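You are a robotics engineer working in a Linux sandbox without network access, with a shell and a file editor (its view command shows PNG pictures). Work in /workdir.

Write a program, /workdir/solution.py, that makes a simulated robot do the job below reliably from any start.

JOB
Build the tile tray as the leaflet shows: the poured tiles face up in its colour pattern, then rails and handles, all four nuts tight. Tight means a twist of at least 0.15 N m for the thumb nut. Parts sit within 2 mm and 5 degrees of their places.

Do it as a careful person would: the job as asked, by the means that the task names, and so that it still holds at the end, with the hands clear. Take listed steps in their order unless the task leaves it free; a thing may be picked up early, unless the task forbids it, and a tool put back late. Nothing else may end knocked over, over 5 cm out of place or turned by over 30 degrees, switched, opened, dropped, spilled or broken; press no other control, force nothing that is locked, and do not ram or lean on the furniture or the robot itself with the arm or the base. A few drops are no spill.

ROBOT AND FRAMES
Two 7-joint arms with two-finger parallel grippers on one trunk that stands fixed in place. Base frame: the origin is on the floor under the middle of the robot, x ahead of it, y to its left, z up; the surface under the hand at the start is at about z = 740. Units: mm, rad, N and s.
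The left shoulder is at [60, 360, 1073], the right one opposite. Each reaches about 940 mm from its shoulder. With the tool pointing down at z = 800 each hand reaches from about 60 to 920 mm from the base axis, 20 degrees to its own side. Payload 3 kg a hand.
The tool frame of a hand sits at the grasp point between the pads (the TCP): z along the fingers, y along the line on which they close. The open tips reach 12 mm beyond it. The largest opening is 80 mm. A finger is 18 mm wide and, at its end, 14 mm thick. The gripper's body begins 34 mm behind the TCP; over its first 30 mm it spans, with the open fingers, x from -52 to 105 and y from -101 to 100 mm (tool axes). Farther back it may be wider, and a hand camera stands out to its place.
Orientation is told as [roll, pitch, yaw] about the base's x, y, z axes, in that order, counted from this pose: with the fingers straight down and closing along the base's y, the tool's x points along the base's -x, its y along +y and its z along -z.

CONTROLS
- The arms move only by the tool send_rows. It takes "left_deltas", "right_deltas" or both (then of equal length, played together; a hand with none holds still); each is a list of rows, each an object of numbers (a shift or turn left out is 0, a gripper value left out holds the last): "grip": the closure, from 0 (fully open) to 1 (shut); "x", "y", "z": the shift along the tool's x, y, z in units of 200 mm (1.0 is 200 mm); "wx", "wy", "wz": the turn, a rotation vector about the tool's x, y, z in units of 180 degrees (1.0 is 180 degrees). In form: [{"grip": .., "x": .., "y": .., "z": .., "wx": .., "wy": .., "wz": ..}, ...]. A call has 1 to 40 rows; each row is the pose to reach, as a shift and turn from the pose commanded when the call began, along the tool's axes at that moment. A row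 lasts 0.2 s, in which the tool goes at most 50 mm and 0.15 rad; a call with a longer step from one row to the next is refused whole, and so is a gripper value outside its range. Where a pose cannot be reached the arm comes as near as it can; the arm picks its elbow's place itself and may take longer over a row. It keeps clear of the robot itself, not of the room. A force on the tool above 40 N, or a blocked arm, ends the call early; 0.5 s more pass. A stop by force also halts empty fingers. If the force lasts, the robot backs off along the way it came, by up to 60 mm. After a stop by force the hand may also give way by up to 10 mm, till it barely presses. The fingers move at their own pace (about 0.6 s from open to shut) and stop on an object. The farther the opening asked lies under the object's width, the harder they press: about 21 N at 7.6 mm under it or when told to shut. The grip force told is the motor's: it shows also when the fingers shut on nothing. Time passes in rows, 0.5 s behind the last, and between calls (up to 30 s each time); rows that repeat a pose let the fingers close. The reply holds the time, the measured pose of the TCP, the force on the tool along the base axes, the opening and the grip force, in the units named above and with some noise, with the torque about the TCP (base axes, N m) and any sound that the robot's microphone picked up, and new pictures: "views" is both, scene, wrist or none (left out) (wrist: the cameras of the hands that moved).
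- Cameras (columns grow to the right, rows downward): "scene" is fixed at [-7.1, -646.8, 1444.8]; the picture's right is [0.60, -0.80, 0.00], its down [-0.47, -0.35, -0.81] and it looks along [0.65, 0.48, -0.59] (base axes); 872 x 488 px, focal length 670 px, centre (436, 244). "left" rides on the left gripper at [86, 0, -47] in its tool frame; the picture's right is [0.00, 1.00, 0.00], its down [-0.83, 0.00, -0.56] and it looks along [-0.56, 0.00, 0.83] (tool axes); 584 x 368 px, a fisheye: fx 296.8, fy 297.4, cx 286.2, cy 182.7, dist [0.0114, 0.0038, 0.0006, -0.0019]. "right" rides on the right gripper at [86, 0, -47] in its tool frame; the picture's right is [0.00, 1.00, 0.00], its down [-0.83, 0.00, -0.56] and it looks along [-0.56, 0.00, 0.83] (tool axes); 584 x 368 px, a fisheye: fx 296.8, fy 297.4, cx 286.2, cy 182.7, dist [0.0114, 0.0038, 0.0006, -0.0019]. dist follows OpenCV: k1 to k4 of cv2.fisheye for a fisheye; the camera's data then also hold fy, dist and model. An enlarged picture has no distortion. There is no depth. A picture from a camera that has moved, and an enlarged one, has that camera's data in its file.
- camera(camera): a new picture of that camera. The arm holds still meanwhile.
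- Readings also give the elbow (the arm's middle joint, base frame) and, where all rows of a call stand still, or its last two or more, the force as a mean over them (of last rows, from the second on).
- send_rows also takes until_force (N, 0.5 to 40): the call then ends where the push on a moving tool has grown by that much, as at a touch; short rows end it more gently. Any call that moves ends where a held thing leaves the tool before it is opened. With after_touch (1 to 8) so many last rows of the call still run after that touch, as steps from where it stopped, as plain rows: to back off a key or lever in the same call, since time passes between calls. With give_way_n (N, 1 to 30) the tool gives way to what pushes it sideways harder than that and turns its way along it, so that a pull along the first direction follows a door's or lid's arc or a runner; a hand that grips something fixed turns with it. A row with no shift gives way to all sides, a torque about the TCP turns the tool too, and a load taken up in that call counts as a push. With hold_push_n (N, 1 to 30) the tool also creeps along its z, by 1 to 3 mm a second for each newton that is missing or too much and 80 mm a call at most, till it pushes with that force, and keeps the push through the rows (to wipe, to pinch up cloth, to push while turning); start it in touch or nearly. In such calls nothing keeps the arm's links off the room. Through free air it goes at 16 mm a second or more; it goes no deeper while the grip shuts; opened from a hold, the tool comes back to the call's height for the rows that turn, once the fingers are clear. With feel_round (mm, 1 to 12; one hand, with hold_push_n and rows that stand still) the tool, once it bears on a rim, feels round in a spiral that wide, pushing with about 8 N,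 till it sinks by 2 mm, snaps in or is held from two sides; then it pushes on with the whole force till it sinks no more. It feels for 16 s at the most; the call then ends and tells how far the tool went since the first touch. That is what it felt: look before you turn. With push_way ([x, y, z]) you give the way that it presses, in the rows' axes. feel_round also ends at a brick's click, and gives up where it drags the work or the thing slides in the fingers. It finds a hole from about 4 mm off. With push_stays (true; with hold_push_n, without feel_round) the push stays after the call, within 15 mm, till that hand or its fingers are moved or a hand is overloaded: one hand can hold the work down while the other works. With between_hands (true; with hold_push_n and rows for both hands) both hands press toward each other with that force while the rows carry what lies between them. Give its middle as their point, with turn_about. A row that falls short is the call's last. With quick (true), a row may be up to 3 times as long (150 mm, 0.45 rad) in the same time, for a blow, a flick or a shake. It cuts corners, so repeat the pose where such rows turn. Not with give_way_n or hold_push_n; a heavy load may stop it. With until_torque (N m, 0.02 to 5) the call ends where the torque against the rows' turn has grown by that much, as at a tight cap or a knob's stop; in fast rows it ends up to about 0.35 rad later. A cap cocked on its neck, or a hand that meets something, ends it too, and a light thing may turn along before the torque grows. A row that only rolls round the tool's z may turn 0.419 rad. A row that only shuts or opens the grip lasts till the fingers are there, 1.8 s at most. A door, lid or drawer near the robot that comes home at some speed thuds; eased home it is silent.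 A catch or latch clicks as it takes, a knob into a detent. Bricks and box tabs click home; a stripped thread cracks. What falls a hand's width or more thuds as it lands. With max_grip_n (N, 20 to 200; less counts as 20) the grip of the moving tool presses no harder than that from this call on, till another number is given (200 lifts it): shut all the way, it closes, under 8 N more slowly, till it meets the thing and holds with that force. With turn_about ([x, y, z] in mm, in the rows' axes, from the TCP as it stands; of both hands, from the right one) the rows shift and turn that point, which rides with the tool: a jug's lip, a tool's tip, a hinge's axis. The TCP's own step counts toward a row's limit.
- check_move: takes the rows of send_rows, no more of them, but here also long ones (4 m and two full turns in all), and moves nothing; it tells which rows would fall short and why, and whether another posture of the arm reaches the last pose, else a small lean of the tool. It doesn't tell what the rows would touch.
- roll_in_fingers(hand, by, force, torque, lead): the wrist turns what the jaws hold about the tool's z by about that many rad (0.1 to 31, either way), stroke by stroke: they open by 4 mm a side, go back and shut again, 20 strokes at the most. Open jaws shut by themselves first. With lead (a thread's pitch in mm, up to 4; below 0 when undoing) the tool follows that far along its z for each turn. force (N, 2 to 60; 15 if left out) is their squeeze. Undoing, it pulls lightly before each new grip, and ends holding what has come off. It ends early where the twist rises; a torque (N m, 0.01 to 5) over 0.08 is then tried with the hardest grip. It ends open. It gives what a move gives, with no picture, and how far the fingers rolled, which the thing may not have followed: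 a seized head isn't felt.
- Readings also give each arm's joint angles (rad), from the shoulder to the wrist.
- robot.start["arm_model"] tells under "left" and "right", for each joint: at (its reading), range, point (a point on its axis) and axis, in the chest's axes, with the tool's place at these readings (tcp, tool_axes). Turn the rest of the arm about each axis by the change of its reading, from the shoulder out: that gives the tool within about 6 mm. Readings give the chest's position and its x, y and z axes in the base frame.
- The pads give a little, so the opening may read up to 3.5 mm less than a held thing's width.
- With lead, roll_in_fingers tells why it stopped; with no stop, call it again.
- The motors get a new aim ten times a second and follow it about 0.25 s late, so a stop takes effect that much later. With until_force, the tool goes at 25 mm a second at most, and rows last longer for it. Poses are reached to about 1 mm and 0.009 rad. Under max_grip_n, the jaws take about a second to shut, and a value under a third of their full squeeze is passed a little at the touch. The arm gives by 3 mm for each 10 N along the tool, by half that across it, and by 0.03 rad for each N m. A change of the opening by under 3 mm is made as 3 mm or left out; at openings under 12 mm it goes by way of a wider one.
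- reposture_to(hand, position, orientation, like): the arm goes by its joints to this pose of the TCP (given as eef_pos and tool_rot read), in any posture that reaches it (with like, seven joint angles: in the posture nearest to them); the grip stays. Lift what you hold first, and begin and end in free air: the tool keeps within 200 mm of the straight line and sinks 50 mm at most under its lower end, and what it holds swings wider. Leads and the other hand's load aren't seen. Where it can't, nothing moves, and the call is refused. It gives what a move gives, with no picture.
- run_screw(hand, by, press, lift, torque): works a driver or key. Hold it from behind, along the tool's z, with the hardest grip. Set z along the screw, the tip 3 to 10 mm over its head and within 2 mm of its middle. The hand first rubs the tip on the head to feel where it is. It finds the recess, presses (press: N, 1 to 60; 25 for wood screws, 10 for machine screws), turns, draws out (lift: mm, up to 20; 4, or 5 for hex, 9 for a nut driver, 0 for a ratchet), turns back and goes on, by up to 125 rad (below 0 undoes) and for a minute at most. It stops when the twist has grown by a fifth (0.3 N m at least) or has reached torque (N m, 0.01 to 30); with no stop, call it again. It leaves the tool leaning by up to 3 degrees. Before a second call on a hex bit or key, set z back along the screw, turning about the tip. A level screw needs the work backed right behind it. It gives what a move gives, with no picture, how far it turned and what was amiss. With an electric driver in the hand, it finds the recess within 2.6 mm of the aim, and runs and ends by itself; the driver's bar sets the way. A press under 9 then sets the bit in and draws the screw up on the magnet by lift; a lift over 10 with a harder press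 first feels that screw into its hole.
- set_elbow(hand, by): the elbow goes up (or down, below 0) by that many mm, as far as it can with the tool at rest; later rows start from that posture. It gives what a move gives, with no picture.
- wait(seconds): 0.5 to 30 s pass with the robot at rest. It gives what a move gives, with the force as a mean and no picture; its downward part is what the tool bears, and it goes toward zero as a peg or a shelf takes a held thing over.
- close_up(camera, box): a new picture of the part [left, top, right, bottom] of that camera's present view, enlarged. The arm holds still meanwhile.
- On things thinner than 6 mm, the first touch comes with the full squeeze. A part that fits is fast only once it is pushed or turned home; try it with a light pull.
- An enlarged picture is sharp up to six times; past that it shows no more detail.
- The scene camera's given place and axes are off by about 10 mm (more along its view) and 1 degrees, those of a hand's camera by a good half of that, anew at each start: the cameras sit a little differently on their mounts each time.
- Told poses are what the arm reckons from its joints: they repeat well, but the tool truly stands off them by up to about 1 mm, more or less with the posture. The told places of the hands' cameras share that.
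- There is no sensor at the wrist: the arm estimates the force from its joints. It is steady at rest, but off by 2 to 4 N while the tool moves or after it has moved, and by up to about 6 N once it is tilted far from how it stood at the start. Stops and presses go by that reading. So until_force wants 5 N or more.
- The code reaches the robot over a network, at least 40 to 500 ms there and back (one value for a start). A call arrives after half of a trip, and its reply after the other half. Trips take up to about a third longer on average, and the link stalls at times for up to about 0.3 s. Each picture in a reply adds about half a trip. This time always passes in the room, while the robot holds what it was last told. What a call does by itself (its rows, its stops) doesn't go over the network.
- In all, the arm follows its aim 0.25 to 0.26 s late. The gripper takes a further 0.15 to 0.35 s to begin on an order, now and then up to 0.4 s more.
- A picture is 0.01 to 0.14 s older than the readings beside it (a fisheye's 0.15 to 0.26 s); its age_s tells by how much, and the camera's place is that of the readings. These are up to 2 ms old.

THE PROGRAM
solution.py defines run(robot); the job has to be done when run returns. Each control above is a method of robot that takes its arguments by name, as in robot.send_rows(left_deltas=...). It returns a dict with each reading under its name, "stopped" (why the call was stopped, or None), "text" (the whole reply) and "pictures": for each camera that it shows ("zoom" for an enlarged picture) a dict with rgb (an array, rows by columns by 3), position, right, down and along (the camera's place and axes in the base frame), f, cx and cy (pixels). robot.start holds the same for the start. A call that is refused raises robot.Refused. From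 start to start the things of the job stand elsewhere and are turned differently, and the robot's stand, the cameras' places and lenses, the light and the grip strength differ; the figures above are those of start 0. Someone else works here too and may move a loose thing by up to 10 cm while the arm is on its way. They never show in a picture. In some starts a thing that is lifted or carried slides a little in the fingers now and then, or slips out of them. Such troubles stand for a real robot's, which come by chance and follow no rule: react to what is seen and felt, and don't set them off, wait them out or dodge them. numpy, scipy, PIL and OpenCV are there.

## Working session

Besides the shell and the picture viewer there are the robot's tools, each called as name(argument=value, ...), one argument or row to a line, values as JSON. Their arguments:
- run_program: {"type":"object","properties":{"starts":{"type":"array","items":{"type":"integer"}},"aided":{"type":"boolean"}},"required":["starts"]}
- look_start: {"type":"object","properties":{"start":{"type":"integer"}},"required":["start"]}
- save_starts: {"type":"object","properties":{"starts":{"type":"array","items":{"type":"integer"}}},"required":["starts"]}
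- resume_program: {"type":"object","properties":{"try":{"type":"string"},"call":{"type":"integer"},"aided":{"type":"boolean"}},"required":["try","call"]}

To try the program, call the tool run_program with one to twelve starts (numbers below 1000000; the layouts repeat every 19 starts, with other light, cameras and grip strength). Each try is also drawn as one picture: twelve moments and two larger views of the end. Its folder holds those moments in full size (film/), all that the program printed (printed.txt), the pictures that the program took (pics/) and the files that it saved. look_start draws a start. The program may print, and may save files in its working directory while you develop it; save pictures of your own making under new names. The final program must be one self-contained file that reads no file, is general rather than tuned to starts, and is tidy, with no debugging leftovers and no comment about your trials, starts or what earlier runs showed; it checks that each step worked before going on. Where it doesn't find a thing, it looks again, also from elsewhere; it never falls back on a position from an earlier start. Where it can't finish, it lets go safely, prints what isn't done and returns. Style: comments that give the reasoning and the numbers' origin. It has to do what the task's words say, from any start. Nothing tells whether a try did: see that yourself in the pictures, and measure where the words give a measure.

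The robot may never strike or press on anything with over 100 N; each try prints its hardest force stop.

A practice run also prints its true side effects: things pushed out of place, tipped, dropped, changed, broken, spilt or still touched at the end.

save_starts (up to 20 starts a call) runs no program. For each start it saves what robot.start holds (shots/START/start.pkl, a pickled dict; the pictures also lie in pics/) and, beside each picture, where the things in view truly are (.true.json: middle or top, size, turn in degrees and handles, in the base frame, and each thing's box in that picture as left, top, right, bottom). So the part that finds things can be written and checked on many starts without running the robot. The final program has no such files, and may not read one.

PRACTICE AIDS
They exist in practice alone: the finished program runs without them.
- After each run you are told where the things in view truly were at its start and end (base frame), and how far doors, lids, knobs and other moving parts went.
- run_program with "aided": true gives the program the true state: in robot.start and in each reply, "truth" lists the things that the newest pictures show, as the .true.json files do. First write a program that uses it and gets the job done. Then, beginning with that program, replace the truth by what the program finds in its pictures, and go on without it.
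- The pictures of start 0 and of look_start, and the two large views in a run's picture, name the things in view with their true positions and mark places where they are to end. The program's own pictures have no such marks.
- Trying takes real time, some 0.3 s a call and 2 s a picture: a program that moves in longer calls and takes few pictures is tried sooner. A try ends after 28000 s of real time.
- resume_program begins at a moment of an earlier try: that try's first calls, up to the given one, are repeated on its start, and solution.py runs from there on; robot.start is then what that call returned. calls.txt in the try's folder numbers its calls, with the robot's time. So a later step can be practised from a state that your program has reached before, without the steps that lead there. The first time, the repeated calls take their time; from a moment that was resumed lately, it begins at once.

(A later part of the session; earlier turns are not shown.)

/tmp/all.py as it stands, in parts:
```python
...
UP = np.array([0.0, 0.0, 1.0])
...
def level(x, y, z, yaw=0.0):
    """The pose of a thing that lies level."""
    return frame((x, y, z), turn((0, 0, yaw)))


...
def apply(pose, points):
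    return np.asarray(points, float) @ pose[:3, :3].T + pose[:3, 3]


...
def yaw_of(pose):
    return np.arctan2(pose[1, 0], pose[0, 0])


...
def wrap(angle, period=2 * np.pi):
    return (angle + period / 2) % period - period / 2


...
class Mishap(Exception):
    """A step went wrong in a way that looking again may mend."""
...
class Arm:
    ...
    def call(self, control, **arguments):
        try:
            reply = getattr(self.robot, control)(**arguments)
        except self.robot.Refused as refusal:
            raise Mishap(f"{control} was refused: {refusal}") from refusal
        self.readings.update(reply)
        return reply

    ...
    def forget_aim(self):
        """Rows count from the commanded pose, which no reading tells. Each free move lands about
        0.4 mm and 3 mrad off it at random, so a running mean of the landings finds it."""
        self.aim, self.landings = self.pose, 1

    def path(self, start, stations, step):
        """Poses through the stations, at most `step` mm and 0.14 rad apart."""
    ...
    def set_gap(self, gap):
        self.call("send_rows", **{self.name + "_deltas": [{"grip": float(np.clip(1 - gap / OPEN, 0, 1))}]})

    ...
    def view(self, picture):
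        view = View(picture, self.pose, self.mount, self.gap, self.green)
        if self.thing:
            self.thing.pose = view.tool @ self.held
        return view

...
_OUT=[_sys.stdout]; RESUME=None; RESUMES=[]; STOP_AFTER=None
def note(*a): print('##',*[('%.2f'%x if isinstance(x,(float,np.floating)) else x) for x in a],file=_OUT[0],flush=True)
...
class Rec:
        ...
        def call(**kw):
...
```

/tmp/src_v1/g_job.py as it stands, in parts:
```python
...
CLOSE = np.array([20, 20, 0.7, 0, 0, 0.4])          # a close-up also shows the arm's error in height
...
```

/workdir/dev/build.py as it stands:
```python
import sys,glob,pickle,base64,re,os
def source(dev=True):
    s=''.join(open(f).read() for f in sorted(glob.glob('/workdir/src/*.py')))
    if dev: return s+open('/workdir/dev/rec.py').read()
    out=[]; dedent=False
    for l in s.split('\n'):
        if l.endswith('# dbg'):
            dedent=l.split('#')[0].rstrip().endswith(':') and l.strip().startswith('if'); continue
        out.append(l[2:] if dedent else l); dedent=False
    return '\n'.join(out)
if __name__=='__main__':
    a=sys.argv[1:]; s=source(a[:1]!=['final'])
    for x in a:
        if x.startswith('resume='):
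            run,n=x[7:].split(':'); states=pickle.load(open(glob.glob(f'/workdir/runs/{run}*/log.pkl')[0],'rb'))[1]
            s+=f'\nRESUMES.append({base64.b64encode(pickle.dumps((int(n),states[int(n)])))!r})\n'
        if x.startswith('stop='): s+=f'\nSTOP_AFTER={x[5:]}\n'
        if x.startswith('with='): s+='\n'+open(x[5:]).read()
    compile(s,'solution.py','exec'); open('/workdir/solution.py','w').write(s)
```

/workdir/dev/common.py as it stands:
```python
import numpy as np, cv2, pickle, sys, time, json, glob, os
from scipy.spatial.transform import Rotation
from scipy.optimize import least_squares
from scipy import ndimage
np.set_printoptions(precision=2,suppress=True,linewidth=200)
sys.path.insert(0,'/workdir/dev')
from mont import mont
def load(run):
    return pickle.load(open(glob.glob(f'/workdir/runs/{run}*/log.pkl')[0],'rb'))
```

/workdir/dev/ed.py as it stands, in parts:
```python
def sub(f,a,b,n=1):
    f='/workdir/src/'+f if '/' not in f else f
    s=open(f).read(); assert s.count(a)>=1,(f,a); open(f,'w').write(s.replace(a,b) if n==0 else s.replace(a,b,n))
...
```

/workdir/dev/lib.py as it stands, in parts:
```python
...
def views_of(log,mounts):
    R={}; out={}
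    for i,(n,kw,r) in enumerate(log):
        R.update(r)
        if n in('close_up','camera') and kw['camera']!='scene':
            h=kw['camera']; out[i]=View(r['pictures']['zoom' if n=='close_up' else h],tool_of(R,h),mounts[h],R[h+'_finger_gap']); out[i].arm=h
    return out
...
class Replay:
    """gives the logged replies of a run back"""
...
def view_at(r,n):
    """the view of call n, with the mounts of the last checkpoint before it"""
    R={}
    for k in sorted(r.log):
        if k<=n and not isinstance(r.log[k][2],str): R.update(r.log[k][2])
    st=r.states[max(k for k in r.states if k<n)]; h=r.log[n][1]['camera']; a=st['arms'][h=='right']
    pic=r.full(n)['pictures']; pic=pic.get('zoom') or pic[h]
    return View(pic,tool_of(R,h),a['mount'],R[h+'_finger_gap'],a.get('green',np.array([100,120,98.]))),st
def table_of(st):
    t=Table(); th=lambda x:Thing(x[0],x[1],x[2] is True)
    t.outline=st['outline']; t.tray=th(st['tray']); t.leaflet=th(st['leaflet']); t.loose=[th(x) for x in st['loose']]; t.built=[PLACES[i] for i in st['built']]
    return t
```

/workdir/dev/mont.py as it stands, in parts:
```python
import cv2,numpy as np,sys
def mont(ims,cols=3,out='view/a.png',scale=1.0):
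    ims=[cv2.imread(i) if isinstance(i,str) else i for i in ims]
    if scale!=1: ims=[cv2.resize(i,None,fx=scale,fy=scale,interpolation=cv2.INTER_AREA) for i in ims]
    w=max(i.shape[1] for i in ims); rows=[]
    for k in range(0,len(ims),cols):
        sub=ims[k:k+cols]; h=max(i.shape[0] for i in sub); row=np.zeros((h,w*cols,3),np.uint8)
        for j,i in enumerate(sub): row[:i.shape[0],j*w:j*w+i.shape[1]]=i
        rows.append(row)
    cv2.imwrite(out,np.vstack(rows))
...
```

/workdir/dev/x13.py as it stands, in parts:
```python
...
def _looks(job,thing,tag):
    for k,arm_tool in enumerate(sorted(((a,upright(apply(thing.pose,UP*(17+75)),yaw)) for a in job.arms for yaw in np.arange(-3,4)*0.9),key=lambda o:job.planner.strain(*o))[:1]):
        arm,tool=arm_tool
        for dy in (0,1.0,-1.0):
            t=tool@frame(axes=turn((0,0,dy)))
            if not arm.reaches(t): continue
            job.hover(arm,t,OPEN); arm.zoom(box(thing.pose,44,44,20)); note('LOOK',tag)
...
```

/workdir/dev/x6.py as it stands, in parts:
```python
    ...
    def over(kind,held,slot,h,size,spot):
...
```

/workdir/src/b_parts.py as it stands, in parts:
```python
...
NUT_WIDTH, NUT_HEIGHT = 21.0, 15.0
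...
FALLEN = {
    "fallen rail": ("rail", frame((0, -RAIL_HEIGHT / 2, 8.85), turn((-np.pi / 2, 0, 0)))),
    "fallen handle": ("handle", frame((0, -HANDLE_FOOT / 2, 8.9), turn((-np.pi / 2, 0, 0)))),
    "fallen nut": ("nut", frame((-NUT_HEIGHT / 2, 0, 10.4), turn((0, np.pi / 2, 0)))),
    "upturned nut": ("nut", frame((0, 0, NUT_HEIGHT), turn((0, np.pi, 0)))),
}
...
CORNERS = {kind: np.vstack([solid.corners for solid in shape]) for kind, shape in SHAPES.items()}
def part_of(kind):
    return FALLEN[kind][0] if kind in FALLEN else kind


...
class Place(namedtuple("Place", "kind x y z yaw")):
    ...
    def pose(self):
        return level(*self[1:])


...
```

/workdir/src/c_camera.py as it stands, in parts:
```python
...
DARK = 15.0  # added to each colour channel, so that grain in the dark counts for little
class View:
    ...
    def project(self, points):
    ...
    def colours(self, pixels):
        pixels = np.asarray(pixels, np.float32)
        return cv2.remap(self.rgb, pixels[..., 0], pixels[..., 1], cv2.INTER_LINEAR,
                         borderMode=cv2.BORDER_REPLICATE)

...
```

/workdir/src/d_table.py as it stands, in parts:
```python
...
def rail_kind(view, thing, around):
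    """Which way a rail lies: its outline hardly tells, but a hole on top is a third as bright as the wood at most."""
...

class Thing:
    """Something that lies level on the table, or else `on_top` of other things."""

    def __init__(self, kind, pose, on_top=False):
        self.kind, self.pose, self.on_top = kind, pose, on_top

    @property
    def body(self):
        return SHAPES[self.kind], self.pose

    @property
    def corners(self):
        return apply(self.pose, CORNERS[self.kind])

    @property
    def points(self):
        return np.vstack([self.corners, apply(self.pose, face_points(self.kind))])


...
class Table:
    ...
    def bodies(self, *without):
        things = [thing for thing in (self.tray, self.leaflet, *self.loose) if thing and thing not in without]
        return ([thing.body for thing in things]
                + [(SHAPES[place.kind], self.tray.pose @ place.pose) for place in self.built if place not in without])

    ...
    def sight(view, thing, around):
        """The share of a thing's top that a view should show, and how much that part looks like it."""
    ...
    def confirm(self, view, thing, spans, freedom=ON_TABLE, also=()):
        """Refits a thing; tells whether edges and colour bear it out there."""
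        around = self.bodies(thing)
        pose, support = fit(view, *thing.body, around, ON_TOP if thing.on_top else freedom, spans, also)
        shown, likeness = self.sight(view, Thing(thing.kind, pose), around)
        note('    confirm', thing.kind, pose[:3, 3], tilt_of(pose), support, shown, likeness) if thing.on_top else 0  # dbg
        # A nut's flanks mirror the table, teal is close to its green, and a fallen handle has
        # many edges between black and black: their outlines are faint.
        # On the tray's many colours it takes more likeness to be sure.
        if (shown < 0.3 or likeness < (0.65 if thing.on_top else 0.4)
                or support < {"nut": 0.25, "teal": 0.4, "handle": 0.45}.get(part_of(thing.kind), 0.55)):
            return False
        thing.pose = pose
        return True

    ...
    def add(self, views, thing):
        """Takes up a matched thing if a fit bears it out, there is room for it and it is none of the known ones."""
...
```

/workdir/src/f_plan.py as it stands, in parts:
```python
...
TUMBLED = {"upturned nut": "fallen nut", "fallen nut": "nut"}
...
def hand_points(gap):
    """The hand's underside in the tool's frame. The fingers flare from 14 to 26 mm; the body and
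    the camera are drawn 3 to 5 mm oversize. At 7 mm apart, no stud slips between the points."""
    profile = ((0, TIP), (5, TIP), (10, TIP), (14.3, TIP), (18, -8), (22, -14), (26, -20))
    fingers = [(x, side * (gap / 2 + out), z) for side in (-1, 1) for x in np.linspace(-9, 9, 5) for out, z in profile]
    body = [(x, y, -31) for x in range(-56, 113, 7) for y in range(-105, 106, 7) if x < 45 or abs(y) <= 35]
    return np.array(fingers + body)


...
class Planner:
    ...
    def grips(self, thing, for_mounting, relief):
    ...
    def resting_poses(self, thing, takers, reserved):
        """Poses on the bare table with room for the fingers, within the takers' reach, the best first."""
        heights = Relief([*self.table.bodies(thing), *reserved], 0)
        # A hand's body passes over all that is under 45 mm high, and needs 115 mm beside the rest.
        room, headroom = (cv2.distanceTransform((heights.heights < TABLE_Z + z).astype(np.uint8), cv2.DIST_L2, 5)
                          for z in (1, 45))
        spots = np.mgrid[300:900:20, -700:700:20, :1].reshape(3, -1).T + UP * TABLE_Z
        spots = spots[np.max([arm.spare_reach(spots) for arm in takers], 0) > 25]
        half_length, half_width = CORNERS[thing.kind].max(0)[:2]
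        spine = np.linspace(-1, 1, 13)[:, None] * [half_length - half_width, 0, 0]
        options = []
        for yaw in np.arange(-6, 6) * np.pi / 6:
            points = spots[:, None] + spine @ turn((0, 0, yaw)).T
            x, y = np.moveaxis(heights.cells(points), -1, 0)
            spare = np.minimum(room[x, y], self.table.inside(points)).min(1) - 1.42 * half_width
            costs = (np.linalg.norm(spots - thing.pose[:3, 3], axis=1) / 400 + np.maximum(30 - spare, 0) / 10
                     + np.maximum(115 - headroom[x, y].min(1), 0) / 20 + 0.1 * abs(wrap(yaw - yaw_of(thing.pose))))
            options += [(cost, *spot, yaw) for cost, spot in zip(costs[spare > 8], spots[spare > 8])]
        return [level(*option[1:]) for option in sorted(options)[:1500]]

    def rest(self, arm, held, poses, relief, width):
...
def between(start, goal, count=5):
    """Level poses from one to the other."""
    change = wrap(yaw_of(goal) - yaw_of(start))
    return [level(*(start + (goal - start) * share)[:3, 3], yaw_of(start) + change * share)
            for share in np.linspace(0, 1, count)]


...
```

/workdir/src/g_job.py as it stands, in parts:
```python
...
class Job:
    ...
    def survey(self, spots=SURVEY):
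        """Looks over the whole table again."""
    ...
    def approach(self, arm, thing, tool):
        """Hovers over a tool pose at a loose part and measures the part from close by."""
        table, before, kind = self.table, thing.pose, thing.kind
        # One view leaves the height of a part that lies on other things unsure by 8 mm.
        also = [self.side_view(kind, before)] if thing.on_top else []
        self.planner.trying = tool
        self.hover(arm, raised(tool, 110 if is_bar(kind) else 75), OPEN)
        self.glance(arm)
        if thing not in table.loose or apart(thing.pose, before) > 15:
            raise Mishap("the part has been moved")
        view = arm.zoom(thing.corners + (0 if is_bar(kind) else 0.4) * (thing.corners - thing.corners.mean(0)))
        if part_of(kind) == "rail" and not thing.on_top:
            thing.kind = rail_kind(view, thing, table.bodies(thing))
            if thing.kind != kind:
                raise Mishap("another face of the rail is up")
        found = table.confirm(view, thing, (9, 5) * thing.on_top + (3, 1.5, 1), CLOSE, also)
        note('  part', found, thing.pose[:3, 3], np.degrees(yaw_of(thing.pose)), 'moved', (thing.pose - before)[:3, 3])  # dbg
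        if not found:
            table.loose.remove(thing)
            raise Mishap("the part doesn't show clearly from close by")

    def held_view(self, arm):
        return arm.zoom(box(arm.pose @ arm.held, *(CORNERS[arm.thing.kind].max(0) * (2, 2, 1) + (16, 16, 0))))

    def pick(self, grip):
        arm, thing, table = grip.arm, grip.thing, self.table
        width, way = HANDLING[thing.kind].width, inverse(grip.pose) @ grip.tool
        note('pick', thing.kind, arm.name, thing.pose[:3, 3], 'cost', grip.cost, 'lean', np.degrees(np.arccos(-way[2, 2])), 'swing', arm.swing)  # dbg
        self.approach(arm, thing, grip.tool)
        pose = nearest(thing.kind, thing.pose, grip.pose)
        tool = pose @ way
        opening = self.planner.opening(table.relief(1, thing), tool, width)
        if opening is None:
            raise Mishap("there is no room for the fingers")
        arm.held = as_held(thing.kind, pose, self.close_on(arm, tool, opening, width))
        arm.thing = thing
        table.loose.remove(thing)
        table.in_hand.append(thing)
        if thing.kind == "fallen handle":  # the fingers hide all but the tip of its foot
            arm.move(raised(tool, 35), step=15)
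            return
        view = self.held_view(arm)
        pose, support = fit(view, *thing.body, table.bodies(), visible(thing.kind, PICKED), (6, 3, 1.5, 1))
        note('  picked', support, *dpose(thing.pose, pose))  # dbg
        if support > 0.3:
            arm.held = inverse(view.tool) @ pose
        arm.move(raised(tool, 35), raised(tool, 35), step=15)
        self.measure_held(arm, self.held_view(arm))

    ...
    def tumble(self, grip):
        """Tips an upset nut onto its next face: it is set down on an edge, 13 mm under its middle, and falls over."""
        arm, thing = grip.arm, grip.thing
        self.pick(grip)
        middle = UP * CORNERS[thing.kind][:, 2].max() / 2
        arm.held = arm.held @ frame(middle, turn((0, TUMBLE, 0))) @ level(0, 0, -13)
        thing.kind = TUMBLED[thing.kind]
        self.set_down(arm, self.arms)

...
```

```bash
cd /workdir && grep -v "^    TEXT" runs/034*/trace.txt | grep -E "^##|close_up" | cut -c1-130 | grep -v "^4.. close\|^5.. close" | head -40; cat dev/mont.py; cat > /tmp/m1.py <<'EOF'
from lib import *
r=Replay('034'); ns=[n for n,(a,b,c) in sorted(r.log.items()) if a=='close_up']
ims=[]
for n in ns:
    im=cv2.imread(r.files[n]); im=cv2.resize(im,(240,int(240*im.shape[0]/im.shape[1]))); im=cv2.resize(im,(200,180)); cv2.putText(im,str(n),(3,14),0,0.5,(255,255,255),1); ims.append(im)
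while len(ims)%7: ims.append(ims[0]*0)
cv2.imwrite('view/a.png',np.vstack([np.hstack(ims[i:i+7]) for i in range(0,len(ims),7)]))
EOF
dev/py /tmp/m1.py
```

```text
## LOOK upright
## LOOK upright
## LOOK upright
## pick upturned nut right [ 830.09 -251.11  740.  ] cost -0.02 lean 42.40 swing 0.33
##   part True [ 830.95 -251.51  739.99] 0.18 moved [ 0.85 -0.4  -0.01]
##   picked 0.32 [ 0.02 -0.   -0.  ] [0. 0. 0.]
##   held 0.21 0.24 [-0.    0.    0.09] [0. 0. 0.]
## set down upturned nut [ 820. -260.  740.]
## survey True {}
## LOOK upright
## LOOK upright
## LOOK upright
## pick upturned nut right [ 760.71 -180.77  740.  ] cost -0.02 lean 42.40 swing 0.28
##   part True [ 761.26 -181.89  739.99] -3.21 moved [ 0.55 -1.11 -0.01]
##   picked 0.15 [ 0.1  -0.01 -0.  ] [0. 0. 0.]
##   held 0.17 0.19 [-0.    0.01  0.22] [0. 0. 0.]
## set down upturned nut [ 740. -180.  740.]
## survey True {}
## LOOK upright
## LOOK upright
## LOOK upright
## pick upturned nut right [ 780.93 -135.83  740.  ] cost -0.02 lean 42.40 swing 0.18
##   part True [ 781.63 -136.67  739.99] -7.07 moved [ 0.7  -0.84 -0.01]
## survey True {}
## LOOK upright
## LOOK upright
## LOOK upright
## pick upturned nut left [442.59 -77.98 740.  ] cost -0.02 lean 22.35 swing 0.20
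##   part True [443.05 -77.13 739.98] 0.58 moved [ 0.46  0.85 -0.02]
##   picked 0.35 [ 2.27 -0.   -0.04] [0. 0. 0.]
##   held 0.43 0.43 [ 0.   -0.    0.01] [0. 0. 0.]
import cv2,numpy as np,sys
def mont(ims,cols=3,out='view/a.png',scale=1.0):
    ims=[cv2.imread(i) if isinstance(i,str) else i for i in ims]
    if scale!=1: ims=[cv2.resize(i,None,fx=scale,fy=scale,interpolation=cv2.INTER_AREA) for i in ims]
    w=max(i.shape[1] for i in ims); rows=[]
    for k in range(0,len(ims),cols):
        sub=ims[k:k+cols]; h=max(i.shape[0] for i in sub); row=np.zeros((h,w*cols,3),np.uint8)
        for j,i in enumerate(sub): row[:i.shape[0],j*w:j*w+i.shape[1]]=i
        rows.append(row)
    cv2.imwrite(out,np.vstack(rows))
if __name__=='__main__':
    mont(sys.argv[2:],int(sys.argv[1]))[ WARN:0@0.457] global loadsave.cpp:275 findDecoder imread_('/workdir/runs/034_start312/pics/000_zoom.png'): can't open/read file: check file path/integrity
Traceback (most recent call last):
  File "/tmp/m1.py", line 2, in <module>
    r=Replay('034'); ns=[n for n,(a,b,c) in sorted(r.log.items()) if a=='close_up']
  File "/workdir/dev/lib.py", line 33, in __init__
    s.start=s.full(0) if first==0 else {}
            ~~~~~~^^^
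  File "/workdir/dev/lib.py", line 37, in full
    r['pictures']={k:dict(v,rgb=cv2.imread(s.files[n] if n else f'{s.dir}pics/000_{k}.png')[...,::-1]) for k,v in r['pictures'].items()}
                                ~~~~~~~~~~~~~~~~~~~~~~~~~~~~~~~~~~~~~~~~~~~~~~~~~~~~~~~~~~~^^^^^^^^^^
TypeError: 'NoneType' object is not subscriptable
```

View /workdir/view/a.png

```text
The path /workdir/view/a.png does not exist. Please provide a valid path.
```

```bash
cd /workdir && sed -i "s/Replay('034')/Replay(sys.argv[1],1)/" /tmp/m1.py && dev/py /tmp/m1.py 034; grep -A8 "pick upturned nut right .* 780" runs/034*/trace.txt | cut -c1-200; tail -5 runs/034*/trace.txt | cut -c1-200
```

```text
## pick upturned nut right [ 780.93 -135.83  740.  ] cost -0.02 lean 42.40 swing 0.18
525 send_rows right=13 (4.1) 781.8 [776.4, -131.8, 831.2] [0.003, 0.736, 2.485] [1.6, 2.0, -1.3] 79.7 0.1
526 camera camer=right (1.3)
527 close_up camer=right box=[256, 227, 314, 285] (1.4)
##   part True [ 781.63 -136.67  739.99] -7.07 moved [ 0.7  -0.84 -0.01]
528 send_rows right=1 (1.9) 784.3 [776.4, -131.8, 831.3] [0.001, 0.736, 2.484] [1.8, 2.0, -1.2] 37.5 0.1
529 send_rows right=2 (2.0) 785.4 [777.0, -132.0, 776.7] [0.001, 0.737, 2.492] [0.9, 2.1, -0.6] 37.5 0.1
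530 send_rows right=3 until=9 (4.1) 787.1 [778.3, -132.9, 765.6] [0.002, 0.733, 2.493] [1.4, 2.2, -1.3] 37.5 0.0 stopped in row 3 (right hand): the force on the tool changed by as much as was asked; t
531 wait secon=0.5 (4.3) 788.4 [777.2, -133.1, 766.0] [0.002, 0.733, 2.49] [2.3, 1.0, -0.1] 37.5 0.1
##   picked 0.35 [ 2.27 -0.   -0.04] [0. 0. 0.]
561 send_rows left_=4 (2.4) 836.6 [442.9, -73.4, 792.7] [-0.002, -0.393, -1.557] [-0.5, 0.7, -2.6] 20.0 25.1
562 close_up camer=left box=[221, 267, 370, 339] (1.3)
##   held 0.43 0.43 [ 0.   -0.    0.01] [0. 0. 0.]
563 send_rows right=2 (4.5) 839.2 [640.0, -539.8, 1070.0] [-0.001, 0.002, 0.003] [0.8, -0.7, -1.1] 13.5 0.1
```

View /workdir/view/a.png

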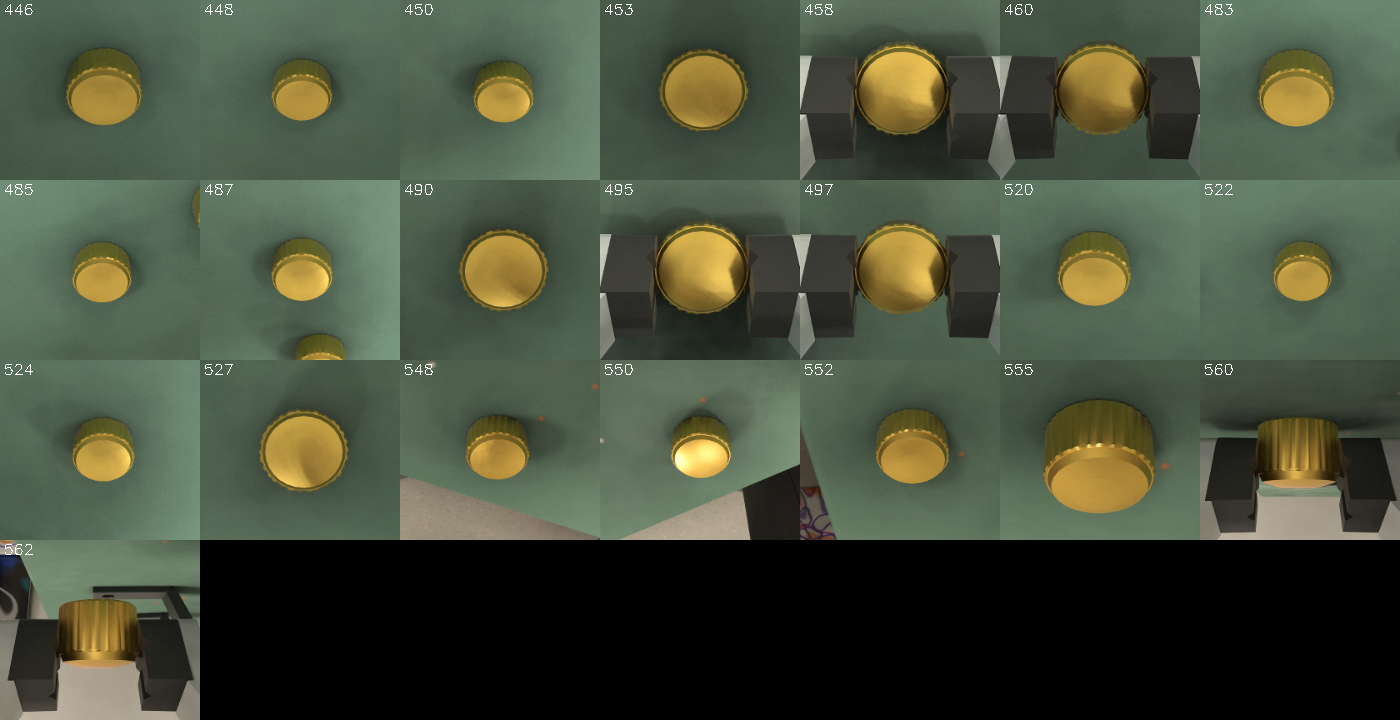

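```bash
cd /workdir && cat > /tmp/e2.py <<'EOF'
from ed import *
sub('f_plan.py','''    return np.array(fingers + body)
''','''    # A leaning hand overhangs with its sides.
    sides = [(x, y, z) for x, y, _ in body if x in (-56, 112) or abs(y) == 105 for z in range(-42, -90, -11)]
    return np.array(fingers + body + sides)
''')
sub('g_job.py','''        if thing.kind == "fallen handle":  # the fingers hide all but the tip of its foot
''','''        if thing.kind in ("fallen handle", *TUMBLED):  # too few of their edges show between the fingers
''')
sub('g_job.py','''it is set down on an edge, 13 mm under its middle, and falls over."""''','''let go with an edge just over the table, it falls the rest of the way."""''')
sub('g_job.py','''level(0, 0, -13)''','''level(0, 0, -15)''')
EOF
dev/py /tmp/e2.py; sed -i 's/for dy in (0,1.0,-1.0)/for dy in (0,1.3)/; s/            _looks(job,thing,.upright.)$//' dev/x13.py; python3 dev/build.py resume=029_start312:442 with=dev/x13.py
```

```text
(no output)
```

resume_program(
  try="029_start312",
  call=442,
)

```text
start 312: the program ran to its end; ended at 776 s after 77 calls; force stops 0; side effects: none; picture: runs/035_start312/film.png
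truly, at the start (base frame, mm): tray base middle [683.0, 53.0, 760.0], turned -81.0 degrees; poured tile middle [532.0, 559.0, 744.0], turned -33.0 degrees; poured tile middle [811.0, 394.0, 744.0], turned -44.0 degrees; poured tile middle [621.0, 441.0, 744.0], turned 70.0 degrees; poured tile middle [536.0, 370.0, 744.0], turned -134.0 degrees; poured tile middle [619.0, 554.0, 744.0], turned 115.0 degrees; poured tile middle [500.0, -27.0, 744.0], turned 94.0 degrees; poured tile middle [577.0, 277.0, 744.0], turned 171.0 degrees; poured tile middle [529.0, 460.0, 744.0], turned -160.0 degrees; poured tile middle [698.0, 436.0, 744.0], turned -72.0 degrees; poured tile middle [469.0, 231.0, 744.0], turned -99.0 degrees; poured tile middle [445.0, 442.0, 744.0], turned -64.0 degrees; poured tile middle [734.0, 317.0, 744.0], turned -8.0 degrees; side rail middle [590.0, -441.0, 748.0], turned 11.0 degrees; tray handle middle [547.0, -185.0, 758.0], turned -88.0 degrees; side rail middle [566.0, -132.0, 748.0], turned 180.0 degrees
truly, at the end (base frame, mm): tray base middle [616.0, 42.0, 760.0], turned -84.0 degrees; poured tile middle [570.0, -43.0, 756.0], turned -174.0 degrees; poured tile middle [565.0, 10.0, 756.0], turned -84.0 degrees; poured tile middle [671.0, 20.0, 756.0], turned 96.0 degrees; poured tile middle [555.0, 116.0, 756.0], turned 96.0 degrees; poured tile middle [623.0, -38.0, 756.0], turned 6.0 degrees; poured tile middle [618.0, 15.0, 756.0], turned 6.0 degrees; poured tile middle [613.0, 68.0, 756.0], turned -174.0 degrees; poured tile middle [608.0, 121.0, 756.0], turned 96.0 degrees; poured tile middle [676.0, -32.0, 756.0], turned -174.0 degrees; poured tile middle [560.0, 63.0, 756.0], turned -84.0 degrees; poured tile middle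 [666.0, 73.0, 756.0], turned -84.0 degrees; poured tile middle [661.0, 126.0, 756.0], turned 5.0 degrees; side rail middle [709.0, 50.0, 760.0], turned 96.0 degrees; tray handle middle [547.0, -185.0, 758.0], turned -88.0 degrees; side rail middle [523.0, 32.0, 760.0], turned 96.0 degrees
resumed 442 640.6 640.8
no grip 2 0
no grip 2 2
[('handle', array([ 546., -183.])), ('handle', array([ 556., -248.])), ('fallen nut', array([ 801., -260.])), ('fallen nut', array([ 739., -237.])), ('fallen nut', array([ 700., -141.])), ('fallen nut', array([460., -60.]))]
Not finished, since x. Still to be mounted: {'handle': 2, 'nut': 4}
```

```bash
cd /workdir && dev/py /tmp/m1.py 035; grep -E "^##" runs/035*/trace.txt | cut -c1-110 | uniq | head -50
```

```text
## pick upturned nut right [ 830.09 -251.11  740.  ] cost -0.02 lean 42.40 swing 0.15
##   part True [ 830.68 -251.53  739.99] 0.80 moved [ 0.58 -0.42 -0.01]
## set down fallen nut [ 800. -260.  740.]
## LOOK side
## pick upturned nut right [ 762.08 -181.7   740.  ] cost -0.02 lean 22.35 swing 0.04
##   part True [ 760.38 -182.    740.01] -4.75 moved [-1.7  -0.3   0.01]
## set down fallen nut [ 740. -240.  740.]
## LOOK side
## pick upturned nut right [ 780.84 -136.47  740.  ] cost -0.02 lean 22.35 swing 0.02
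##   part True [ 779.93 -135.48  740.01] -7.10 moved [-0.9   1.    0.01]
## set down fallen nut [ 700. -140.  740.]
## LOOK side
## pick upturned nut left [443.28 -77.05 740.  ] cost -0.02 lean 22.35 swing 0.01
##   part True [443.63 -76.79 739.98] 5.95 moved [ 0.35  0.26 -0.02]
## set down fallen nut [460. -60. 740.]
## LOOK side
## checkpoint 517 real 176
```

View /workdir/view/a.png

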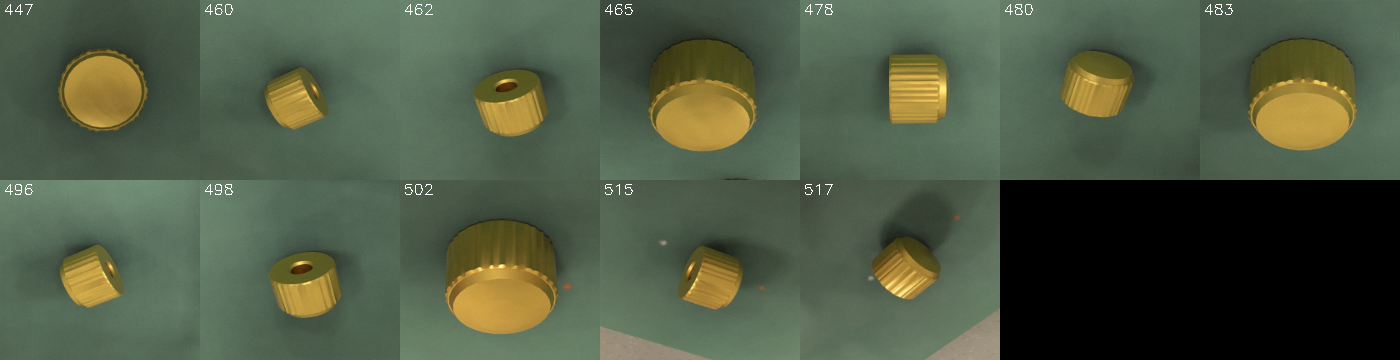

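```bash
cd /workdir && cat > /tmp/c1.py <<'EOF'
from lib import *
import re
def feats(view,pose,h):
    spots=apply(pose,np.mgrid[-5:5.1:0.25,-5:5.1:0.25,:1].T[0]+UP*h)
    red=np.log(view.colours(view.project(spots))[...,0]+DARK)
    fine=ndimage.gaussian_filter(red,1)-ndimage.gaussian_filter(red,3)
    dy,dx=np.gradient(fine)
    t=((dx+1j*dy)**2)
    return np.sqrt(abs(t.mean()))*100, np.sqrt(np.median(abs(t)))*100, np.percentile(red,90)-np.percentile(red,5), np.degrees(wrap(np.angle(t.mean())/2+np.pi/2+yaw_of(pose),np.pi))
if __name__=='__main__':
  out=[]
  for d in sorted(glob.glob('runs/02[68]_*')+glob.glob('runs/033_*')):
    name=os.path.basename(d); r=Replay(name,1); L=open(d+'/trace.txt').read().split('\n')
    for i,l in enumerate(L):
        if l.startswith('## pick nut'):
            j=next((k for k in range(i,min(i+14,len(L))) if L[k].startswith('##   part ')),None)
            if j is None: continue
            n=next(int(L[k].split()[0]) for k in range(j,i,-1) if 'close_up' in L[k])
            p=np.array(L[j].split('[')[1].split(']')[0].split(),float)
            v,_=view_at(r,n); out.append((name[-3:],n,p[2],*feats(v,level(*p),15)))
  a=np.array([o[3:6] for o in out]); print(len(a),np.percentile(a,[50,90,97],0))
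  for o in out:
    if o[3]>0.3 or o[5]>0.6: print(o[:2],np.array(o[2:]))
  r=Replay('035',1); r.states[442]=Replay('029',1).states[442]
  for ns,p in (((460,462),(801,-260)),((478,480),(739,-237)),((496,498),(700,-141)),((515,517),(460,-60))):
    for n in ns:
        v,st=view_at(r,n); T=table_of(st); T.loose=[]; th=Thing('nut',level(*p,740)); T.loose=[th]
        ok=T.confirm(v,th,(5,2)); print(n,ok,th.pose[:2,3]-p,np.array(feats(v,th.pose,15)),np.array(feats(v,th.pose,19)))
EOF
dev/py /tmp/c1.py
```

```text
100 [[0.11 0.18 0.14]
 [2.21 1.06 0.46]
 [4.9  2.06 0.57]]
('305', 604) [739.98   0.31   0.28   0.16  -1.06]
('311', 447) [740.02   0.43   0.28   0.4   -5.39]
('308', 804) [778.87   1.51   0.19   0.37  43.82]
('308', 912) [765.17   2.19   0.35   0.33  74.63]
('308', 934) [766.54   2.     1.     0.57  43.92]
('308', 956) [765.31   2.04   0.32   0.43 -86.53]
('308', 978) [770.98   1.19   0.14   0.07  47.14]
('308', 1000) [764.93   1.51   0.54   0.57  77.94]
('310', 965) [740.02   2.39   1.62   0.77  15.16]
('310', 1032) [740.01   3.23   1.53   0.84  35.26]
('310', 1064) [758.43   5.12   2.38   0.48   8.4 ]
('310', 1086) [756.62   4.65   1.68   0.45   8.44]
('310', 1108) [758.22   4.84   2.42   0.48   8.2 ]
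('310', 1130) [757.04   5.05   2.06   0.49   8.38]
('310', 1152) [756.8    4.84   1.9    0.48   8.5 ]
('310', 1174) [756.83   5.24   2.23   0.52   8.34]
('310', 1196) [758.17   4.89   1.96   0.48   8.23]
('310', 1218) [758.07   4.77   1.9    0.46   8.34]
460 False [0. 0.] [ 3.39  1.26  0.74 27.11] [ 2.67  0.92  0.66 28.27]
462 True [ 2.43 -4.23] [ 1.9   0.42  0.09 23.94] [ 1.51  0.5   0.18 30.88]
478 False [0. 0.] [  3.34   2.06   0.24 -89.9 ] [  2.72   1.31   0.2  -89.88]
480 True [ 0.86 -0.43] [  0.77   0.65   0.13 -78.  ] [ 1.2   0.64  0.15 75.74]
496 False [0. 0.] [ 3.82  1.12  0.68 27.87] [ 2.56  1.06  0.68 29.69]
498 True [ 1.51 -6.  ] [ 1.41  0.41  0.1  18.16] [ 1.51  0.51  0.22 28.6 ]
515 False [0. 0.] [4.6  1.44 0.67 5.98] [4.05 1.29 0.64 2.92]
517 False [0. 0.] [  2.92   2.25   0.36 -81.2 ] [ 1.01  3.3   0.99 -1.03]
```

```bash
cd /workdir && cat > /tmp/m2.py <<'EOF'
from lib import *
ims=[]
for a in sys.argv[1:]:
    name,ns=a.split(':'); r=Replay(name,1)
    for n in map(int,ns.split(',')):
        im=cv2.imread(r.files[n]); im=cv2.resize(im,(200,180)); cv2.putText(im,str(n),(3,14),0,0.5,(255,255,255),1); ims.append(im)
while len(ims)%7: ims.append(ims[0]*0)
cv2.imwrite('view/a.png',np.vstack([np.hstack(ims[i:i+7]) for i in range(0,len(ims),7)]))
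EOF
dev/py /tmp/m2.py 033_start308:804,912,934,956,978,1000 033_start310:965,1032,1064,1086 026_start305:604 028_start311:447; grep -h "DROP" runs/033_start3{07,08,10,11}/trace.txt | tr '\n' ' '
```

```text
## DROP 1 50 ## DROP 4 90 ## DROP 6 90 ## DROP 9 20 ## DROP 1 90 ## DROP 4 20 ## DROP 6 20 ## DROP 9 0 ## DROP 11 0 ## DROP 12 0 ## DROP 13 20 ## DROP 14 0 ## DROP 15 20 ## DROP 16 0 ## DROP 18 20 ## DROP 19 90 ## DROP 1 130 ## DROP 4 0 ## DROP 6 0 ## DROP 9 0 ## DROP 11 50 ## DROP 12 90 ## DROP 13 20 ## DROP 14 20 ## DROP 15 90 ## DROP 16 20 ## DROP 18 130 ## DROP 19 20 ## DROP 1 130 ## DROP 4 90 ## DROP 6 90 ## DROP 9 0 ## DROP 11 90 ## DROP 12 50 ## DROP 13 50 
```

View /workdir/view/a.png

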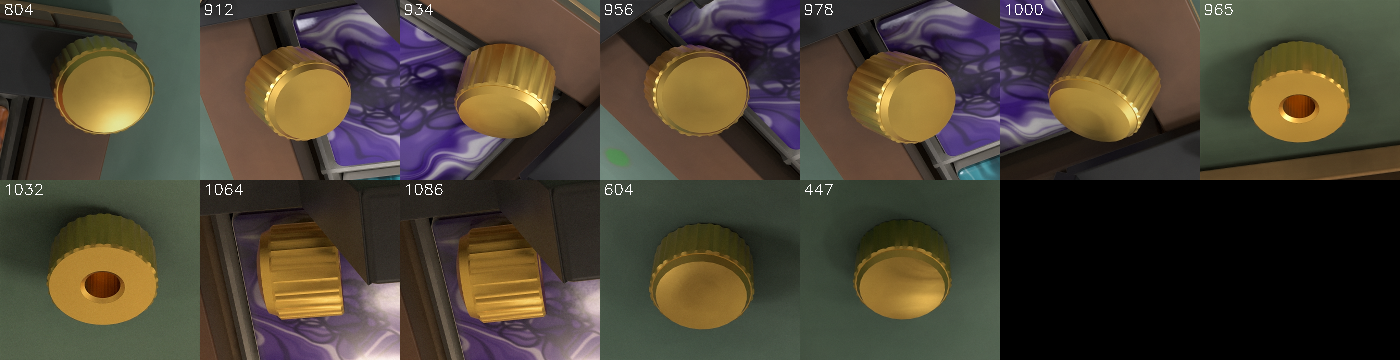

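```bash
cd /workdir && cat > /tmp/e3.py <<'EOF'
from ed import *
sub('d_table.py','''class Thing:''','''def nut_lie(view, thing):
    """A nut's kind and pose by the middle of its top: there an upturned one has its dark hole, and a
    fallen one flutes along its axis, at least twice as steep as any shading on a smooth cap."""
    spots = np.mgrid[-7:7.1:0.25, -7:7.1:0.25, :1].T[0]
    radius = np.linalg.norm(spots, axis=-1)
    pixels = view.project(apply(thing.pose, spots + UP * CORNERS[thing.kind][:, 2].max()))
    light = np.log(view.colours(pixels)[..., 1] + DARK)
    dy, dx = np.gradient(ndimage.gaussian_filter(light, 1) - ndimage.gaussian_filter(light, 3))
    flutes = np.mean((dx + 1j * dy)[radius < 4.5] ** 2)  # squared, the slopes on both flanks add up
    note('  lie', np.median(light[radius < 2.5]) - np.percentile(light[abs(radius - 6) < 1], 25), 100 * abs(flutes) ** 0.5)  # dbg
    if np.median(light[radius < 2.5]) < np.percentile(light[abs(radius - 6) < 1], 25) - 0.35:
        return "upturned nut", thing.pose
    if abs(flutes) > 0.006 ** 2:
        return "fallen nut", thing.pose @ level(0, 0, 0, wrap(np.angle(flutes) / 2 + np.pi / 2, np.pi))
    return "nut", thing.pose


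class Thing:''')
sub('d_table.py','''        # A nut's flanks mirror the table, teal is close to its green, and a fallen handle has
        # many edges between black and black: their outlines are faint.
        # On the tray's many colours it takes more likeness to be sure.
        if (shown < 0.3 or likeness < (0.65 if thing.on_top else 0.4)
                or support < {"nut": 0.25, "teal": 0.4, "handle": 0.45}.get(part_of(thing.kind), 0.55)):
            return False
''','''        # A nut's flanks mirror the table, teal is close to its green, and a fallen handle has
        # many edges between black and black: their outlines are faint. Pure brass is a nut, however it lies.
        least = {"nut": 0.25 * (likeness < 0.85), "teal": 0.4, "handle": 0.45}.get(part_of(thing.kind), 0.55)
        # On the tray's many colours it takes more likeness to be sure.
        if shown < 0.3 or likeness < (0.65 if thing.on_top else 0.4) or support < least:
            return False
''')
between('g_job.py','''        if part_of(kind) == "rail" and not thing.on_top:''','''    def held_view''','''        if part_of(kind) == "rail" and not thing.on_top:
            thing.kind = rail_kind(view, thing, table.bodies(thing))
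        found = table.confirm(view, thing, (9, 5) * thing.on_top + (3, 1.5, 1), CLOSE, also)
        note('  part', found, thing.pose[:3, 3], np.degrees(yaw_of(thing.pose)), 'moved', (thing.pose - before)[:3, 3])  # dbg
        if not found:
            table.loose.remove(thing)
            raise Mishap("the part doesn't show clearly from close by")
        if part_of(kind) == "nut" and not thing.on_top:
            thing.kind, thing.pose = nut_lie(view, thing)
        if thing.kind != kind:
            raise Mishap("another face of the part is up")

''')
sub('f_plan.py','''        return [level(*option[1:]) for option in sorted(options)[:1500]]
''','''        poses = (level(*option[1:]) for option in sorted(options)[:1500])
        if thing.kind in FALLEN:  # there has to be a grip that sets it upright
            relief = self.table.relief(2, thing)
            return (pose for pose in poses if any(self.grips(Thing(thing.kind, pose), True, relief)))
        return poses
''')
EOF
dev/py /tmp/e3.py; cat > /tmp/c2.py <<'EOF'
from lib import *
from lib import _OUT
import io
def lie(v,th):
    _OUT[0]=io.StringIO(); k,p=nut_lie(v,th); return k,round(np.degrees(yaw_of(p))),*map(float,_OUT[0].getvalue().split()[-2:])
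out=[]
for d in sorted(glob.glob('runs/02[68]_*')+glob.glob('runs/033_*')):
    name=os.path.basename(d); r=Replay(name,1); L=open(d+'/trace.txt').read().split('\n')
    for i,l in enumerate(L):
        if l.startswith('## pick nut'):
            j=next((k for k in range(i,min(i+14,len(L))) if L[k].startswith('##   part ')),None)
            if j is None: continue
            n=next(int(L[k].split()[0]) for k in range(j,i,-1) if 'close_up' in L[k])
            p=np.array(L[j].split('[')[1].split(']')[0].split(),float)
            if p[2]<742: v,_=view_at(r,n); out.append((name[-3:],n,*lie(v,Thing('nut',level(*p)))))
a=np.array([o[4:] for o in out if o[2]=='nut']); print(len(a),np.percentile(a,[0,50,90,100],0).T)
print([o for o in out if o[2]!='nut'])
r=Replay('035',1); r.states[442]=Replay('029',1).states[442]
for ns,p in (((460,462),(801,-260)),((478,480),(739,-237)),((496,498),(700,-141)),((515,517),(460,-60))):
    for n in ns:
        v,st=view_at(r,n); T=table_of(st); th=Thing('nut',level(*p,740)); T.loose=[th]
        ok=T.confirm(v,th,(5,2)); l=lie(v,th); res=[n,ok,T.sight(v,th,[])[1],th.pose[:2,3]-p,l]
        th.kind,th.pose=nut_lie(v,th)
        for _ in range(2): ok=T.confirm(v,th,(3,1.5,1),CLOSE); res+=[ok,th.pose[:2,3]-p,lie(v,th)[1:]]; th.kind,th.pose=nut_lie(v,th)
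        print(*res)
EOF
dev/py /tmp/c2.py
```

```text
84 [[-0.06  0.05  0.08  0.44]
 [ 0.04  0.11  0.17  0.35]]
[('310', 965, 'upturned nut', 0, -0.78, 3.01), ('310', 1032, 'upturned nut', 0, -1.02, 4.42)]
460 True 0.90400004 [ 2.89 -2.42] ('fallen nut', -58, 0.01, 0.95) True [ 1.24 -2.26] (-60, 0.15, 1.02) True [ 1.23 -2.26] (-60, 0.15, 1.02)
462 True 0.92800003 [ 2.43 -4.23] ('nut', 1, 0.02, 0.56) True [ 2.45 -4.21] (3, 0.02, 0.56) True [ 2.46 -4.24] (4, 0.02, 0.55)
478 True 0.872 [2.21 0.56] ('fallen nut', 90, 0.06, 3.02) True [-0.35  1.32] (90, 0.13, 2.59) True [-0.37  1.32] (90, 0.13, 2.59)
480 True 1.0 [ 0.86 -0.43] ('fallen nut', 88, 0.02, 1.2) True [0.29 1.84] (91, 0.05, 1.18) True [0.29 1.85] (91, 0.05, 1.18)
496 True 0.90400004 [ 2.04 -4.28] ('fallen nut', -60, -0.01, 1.3) True [ 0.46 -3.93] (-62, 0.13, 0.97) True [ 0.45 -3.93] (-62, 0.14, 0.97)
498 True 0.92800003 [ 1.51 -6.  ] ('nut', 1, 0.03, 0.59) True [ 1.5  -6.03] (3, 0.03, 0.59) True [ 1.51 -6.05] (4, 0.03, 0.59)
515 True 0.95199996 [-0.49 -5.73] ('fallen nut', -90, -0.01, 0.99) True [ 0.97 -4.73] (-90, 0.1, 0.97) True [ 0.99 -4.72] (-90, 0.1, 0.97)
517 True 0.984 [-1.25 -3.06] ('fallen nut', -88, 0.15, 3.85) True [ 0.72 -4.88] (-88, 0.27, 4.46) True [ 0.72 -4.88] (-88, 0.27, 4.46)
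```

```bash
cd /workdir && sed -i 's/if abs(flutes) > 0.006 \*\* 2:/if abs(flutes) > 0.0047 ** 2:/; s/fallen one flutes along its axis, at least twice as steep as any shading on a smooth cap./fallen one flutes along its axis, with slopes over 0.0055 where a cap'"'"'s shading stays under 0.004./' src/d_table.py && cat > dev/x14.py <<'EOF'
_fill=Job.fill
def fill(job,place):
    if not getattr(job,'tipped',0):
        job.tipped=1; job.table.loose=[t for t in job.table.loose if part_of(t.kind)!='nut']; job.survey()
        print([(t.kind,t.pose[:2,3].round()) for t in job.table.loose])
    _fill(job,place)
Job.fill=fill
def _tighten(job,arm,place):
    arm.call("roll_in_fingers", hand=arm.name, by=19, force=30, torque=0.25, lead=1.0)
    arm.call("roll_in_fingers", hand=arm.name, by=19, force=30, torque=0.25, lead=1.0)
    arm.forget_aim(); arm.set_gap(NUT_WIDTH+12); job.tight.add(place)
Job.tighten=_tighten
EOF
python3 dev/build.py resume=035_start312:517 with=dev/x14.py; tail -4 runs/035*/calls.txt | cut -c1-100
```

```text
516 767.2 s send_rows
517 767.4 s close_up
518 774.4 s send_rows
519 775.6 s send_rows
```

resume_program(
  try="035_start312",
  call=517,
)

```text
start 312: the program ran to its end; ended at 1322 s after 286 calls; force stops 0; side effects: tr nut0 is still touched; picture: runs/036_start312/film.png
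truly, at the start (base frame, mm): tray base middle [683.0, 53.0, 760.0], turned -81.0 degrees; poured tile middle [532.0, 559.0, 744.0], turned -33.0 degrees; poured tile middle [811.0, 394.0, 744.0], turned -44.0 degrees; poured tile middle [621.0, 441.0, 744.0], turned 70.0 degrees; poured tile middle [536.0, 370.0, 744.0], turned -134.0 degrees; poured tile middle [619.0, 554.0, 744.0], turned 115.0 degrees; poured tile middle [500.0, -27.0, 744.0], turned 94.0 degrees; poured tile middle [577.0, 277.0, 744.0], turned 171.0 degrees; poured tile middle [529.0, 460.0, 744.0], turned -160.0 degrees; poured tile middle [698.0, 436.0, 744.0], turned -72.0 degrees; poured tile middle [469.0, 231.0, 744.0], turned -99.0 degrees; poured tile middle [445.0, 442.0, 744.0], turned -64.0 degrees; poured tile middle [734.0, 317.0, 744.0], turned -8.0 degrees; side rail middle [590.0, -441.0, 748.0], turned 11.0 degrees; tray handle middle [547.0, -185.0, 758.0], turned -88.0 degrees; side rail middle [566.0, -132.0, 748.0], turned 180.0 degrees
truly, at the end (base frame, mm): tray base middle [615.0, 41.0, 760.0], turned -84.0 degrees; poured tile middle [570.0, -43.0, 756.0], turned -174.0 degrees; poured tile middle [565.0, 10.0, 756.0], turned -84.0 degrees; poured tile middle [671.0, 20.0, 756.0], turned 96.0 degrees; poured tile middle [555.0, 115.0, 756.0], turned 96.0 degrees; poured tile middle [623.0, -38.0, 756.0], turned 6.0 degrees; poured tile middle [618.0, 15.0, 756.0], turned 5.0 degrees; poured tile middle [613.0, 68.0, 756.0], turned -174.0 degrees; poured tile middle [607.0, 121.0, 756.0], turned 96.0 degrees; poured tile middle [676.0, -32.0, 756.0], turned -174.0 degrees; poured tile middle [560.0, 63.0, 756.0], turned -84.0 degrees; poured tile middle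 [666.0, 73.0, 756.0], turned -84.0 degrees; poured tile middle [661.0, 126.0, 756.0], turned 5.0 degrees; side rail middle [708.0, 50.0, 760.0], turned 96.0 degrees; tray handle middle [604.0, 159.0, 786.0], turned -84.0 degrees; side rail middle [523.0, 32.0, 760.0], turned 95.0 degrees
resumed 517 767.2 767.4
[('handle', array([ 546., -186.])), ('handle', array([ 557., -253.])), ('nut', array([ 739., -236.])), ('nut', array([ 700., -144.])), ('nut', array([462., -61.])), ('nut', array([ 803., -263.]))]
mishap at 16 nut the part doesn't show clearly from close by
mishap at 16 nut the part doesn't show clearly from close by
mishap at 16 nut another face of the part is up
mishap at 16 nut another face of the part is up
mishap at 17 nut another face of the part is up
mishap at 17 nut reposture_to was refused: it found no way there; nothing moved
mishap at 17 nut reposture_to was refused: it found no way there; nothing moved
mishap at 17 nut reposture_to was refused: it found no way there; nothing moved
mishap at 17 nut reposture_to was refused: it found no way there; nothing moved
mishap at 17 nut reposture_to was refused: it found no way there; nothing moved
mishap at 17 nut reposture_to was refused: it found no way there; nothing moved
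mishap at 17 nut reposture_to was refused: it found no way there; nothing moved
mishap at 17 nut reposture_to was refused: it found no way there; nothing moved
Not finished, since reposture_to was refused: it found no way there; nothing moved. Still to be mounted: {'nut': 3}
The right hand couldn't be put away: reposture_to was refused: it found no way there; nothing moved
The right hand couldn't be put away: reposture_to was refused: it found no way there; nothing moved
The right hand couldn't be put away: reposture_to was refused: it found no way there; nothing moved
```

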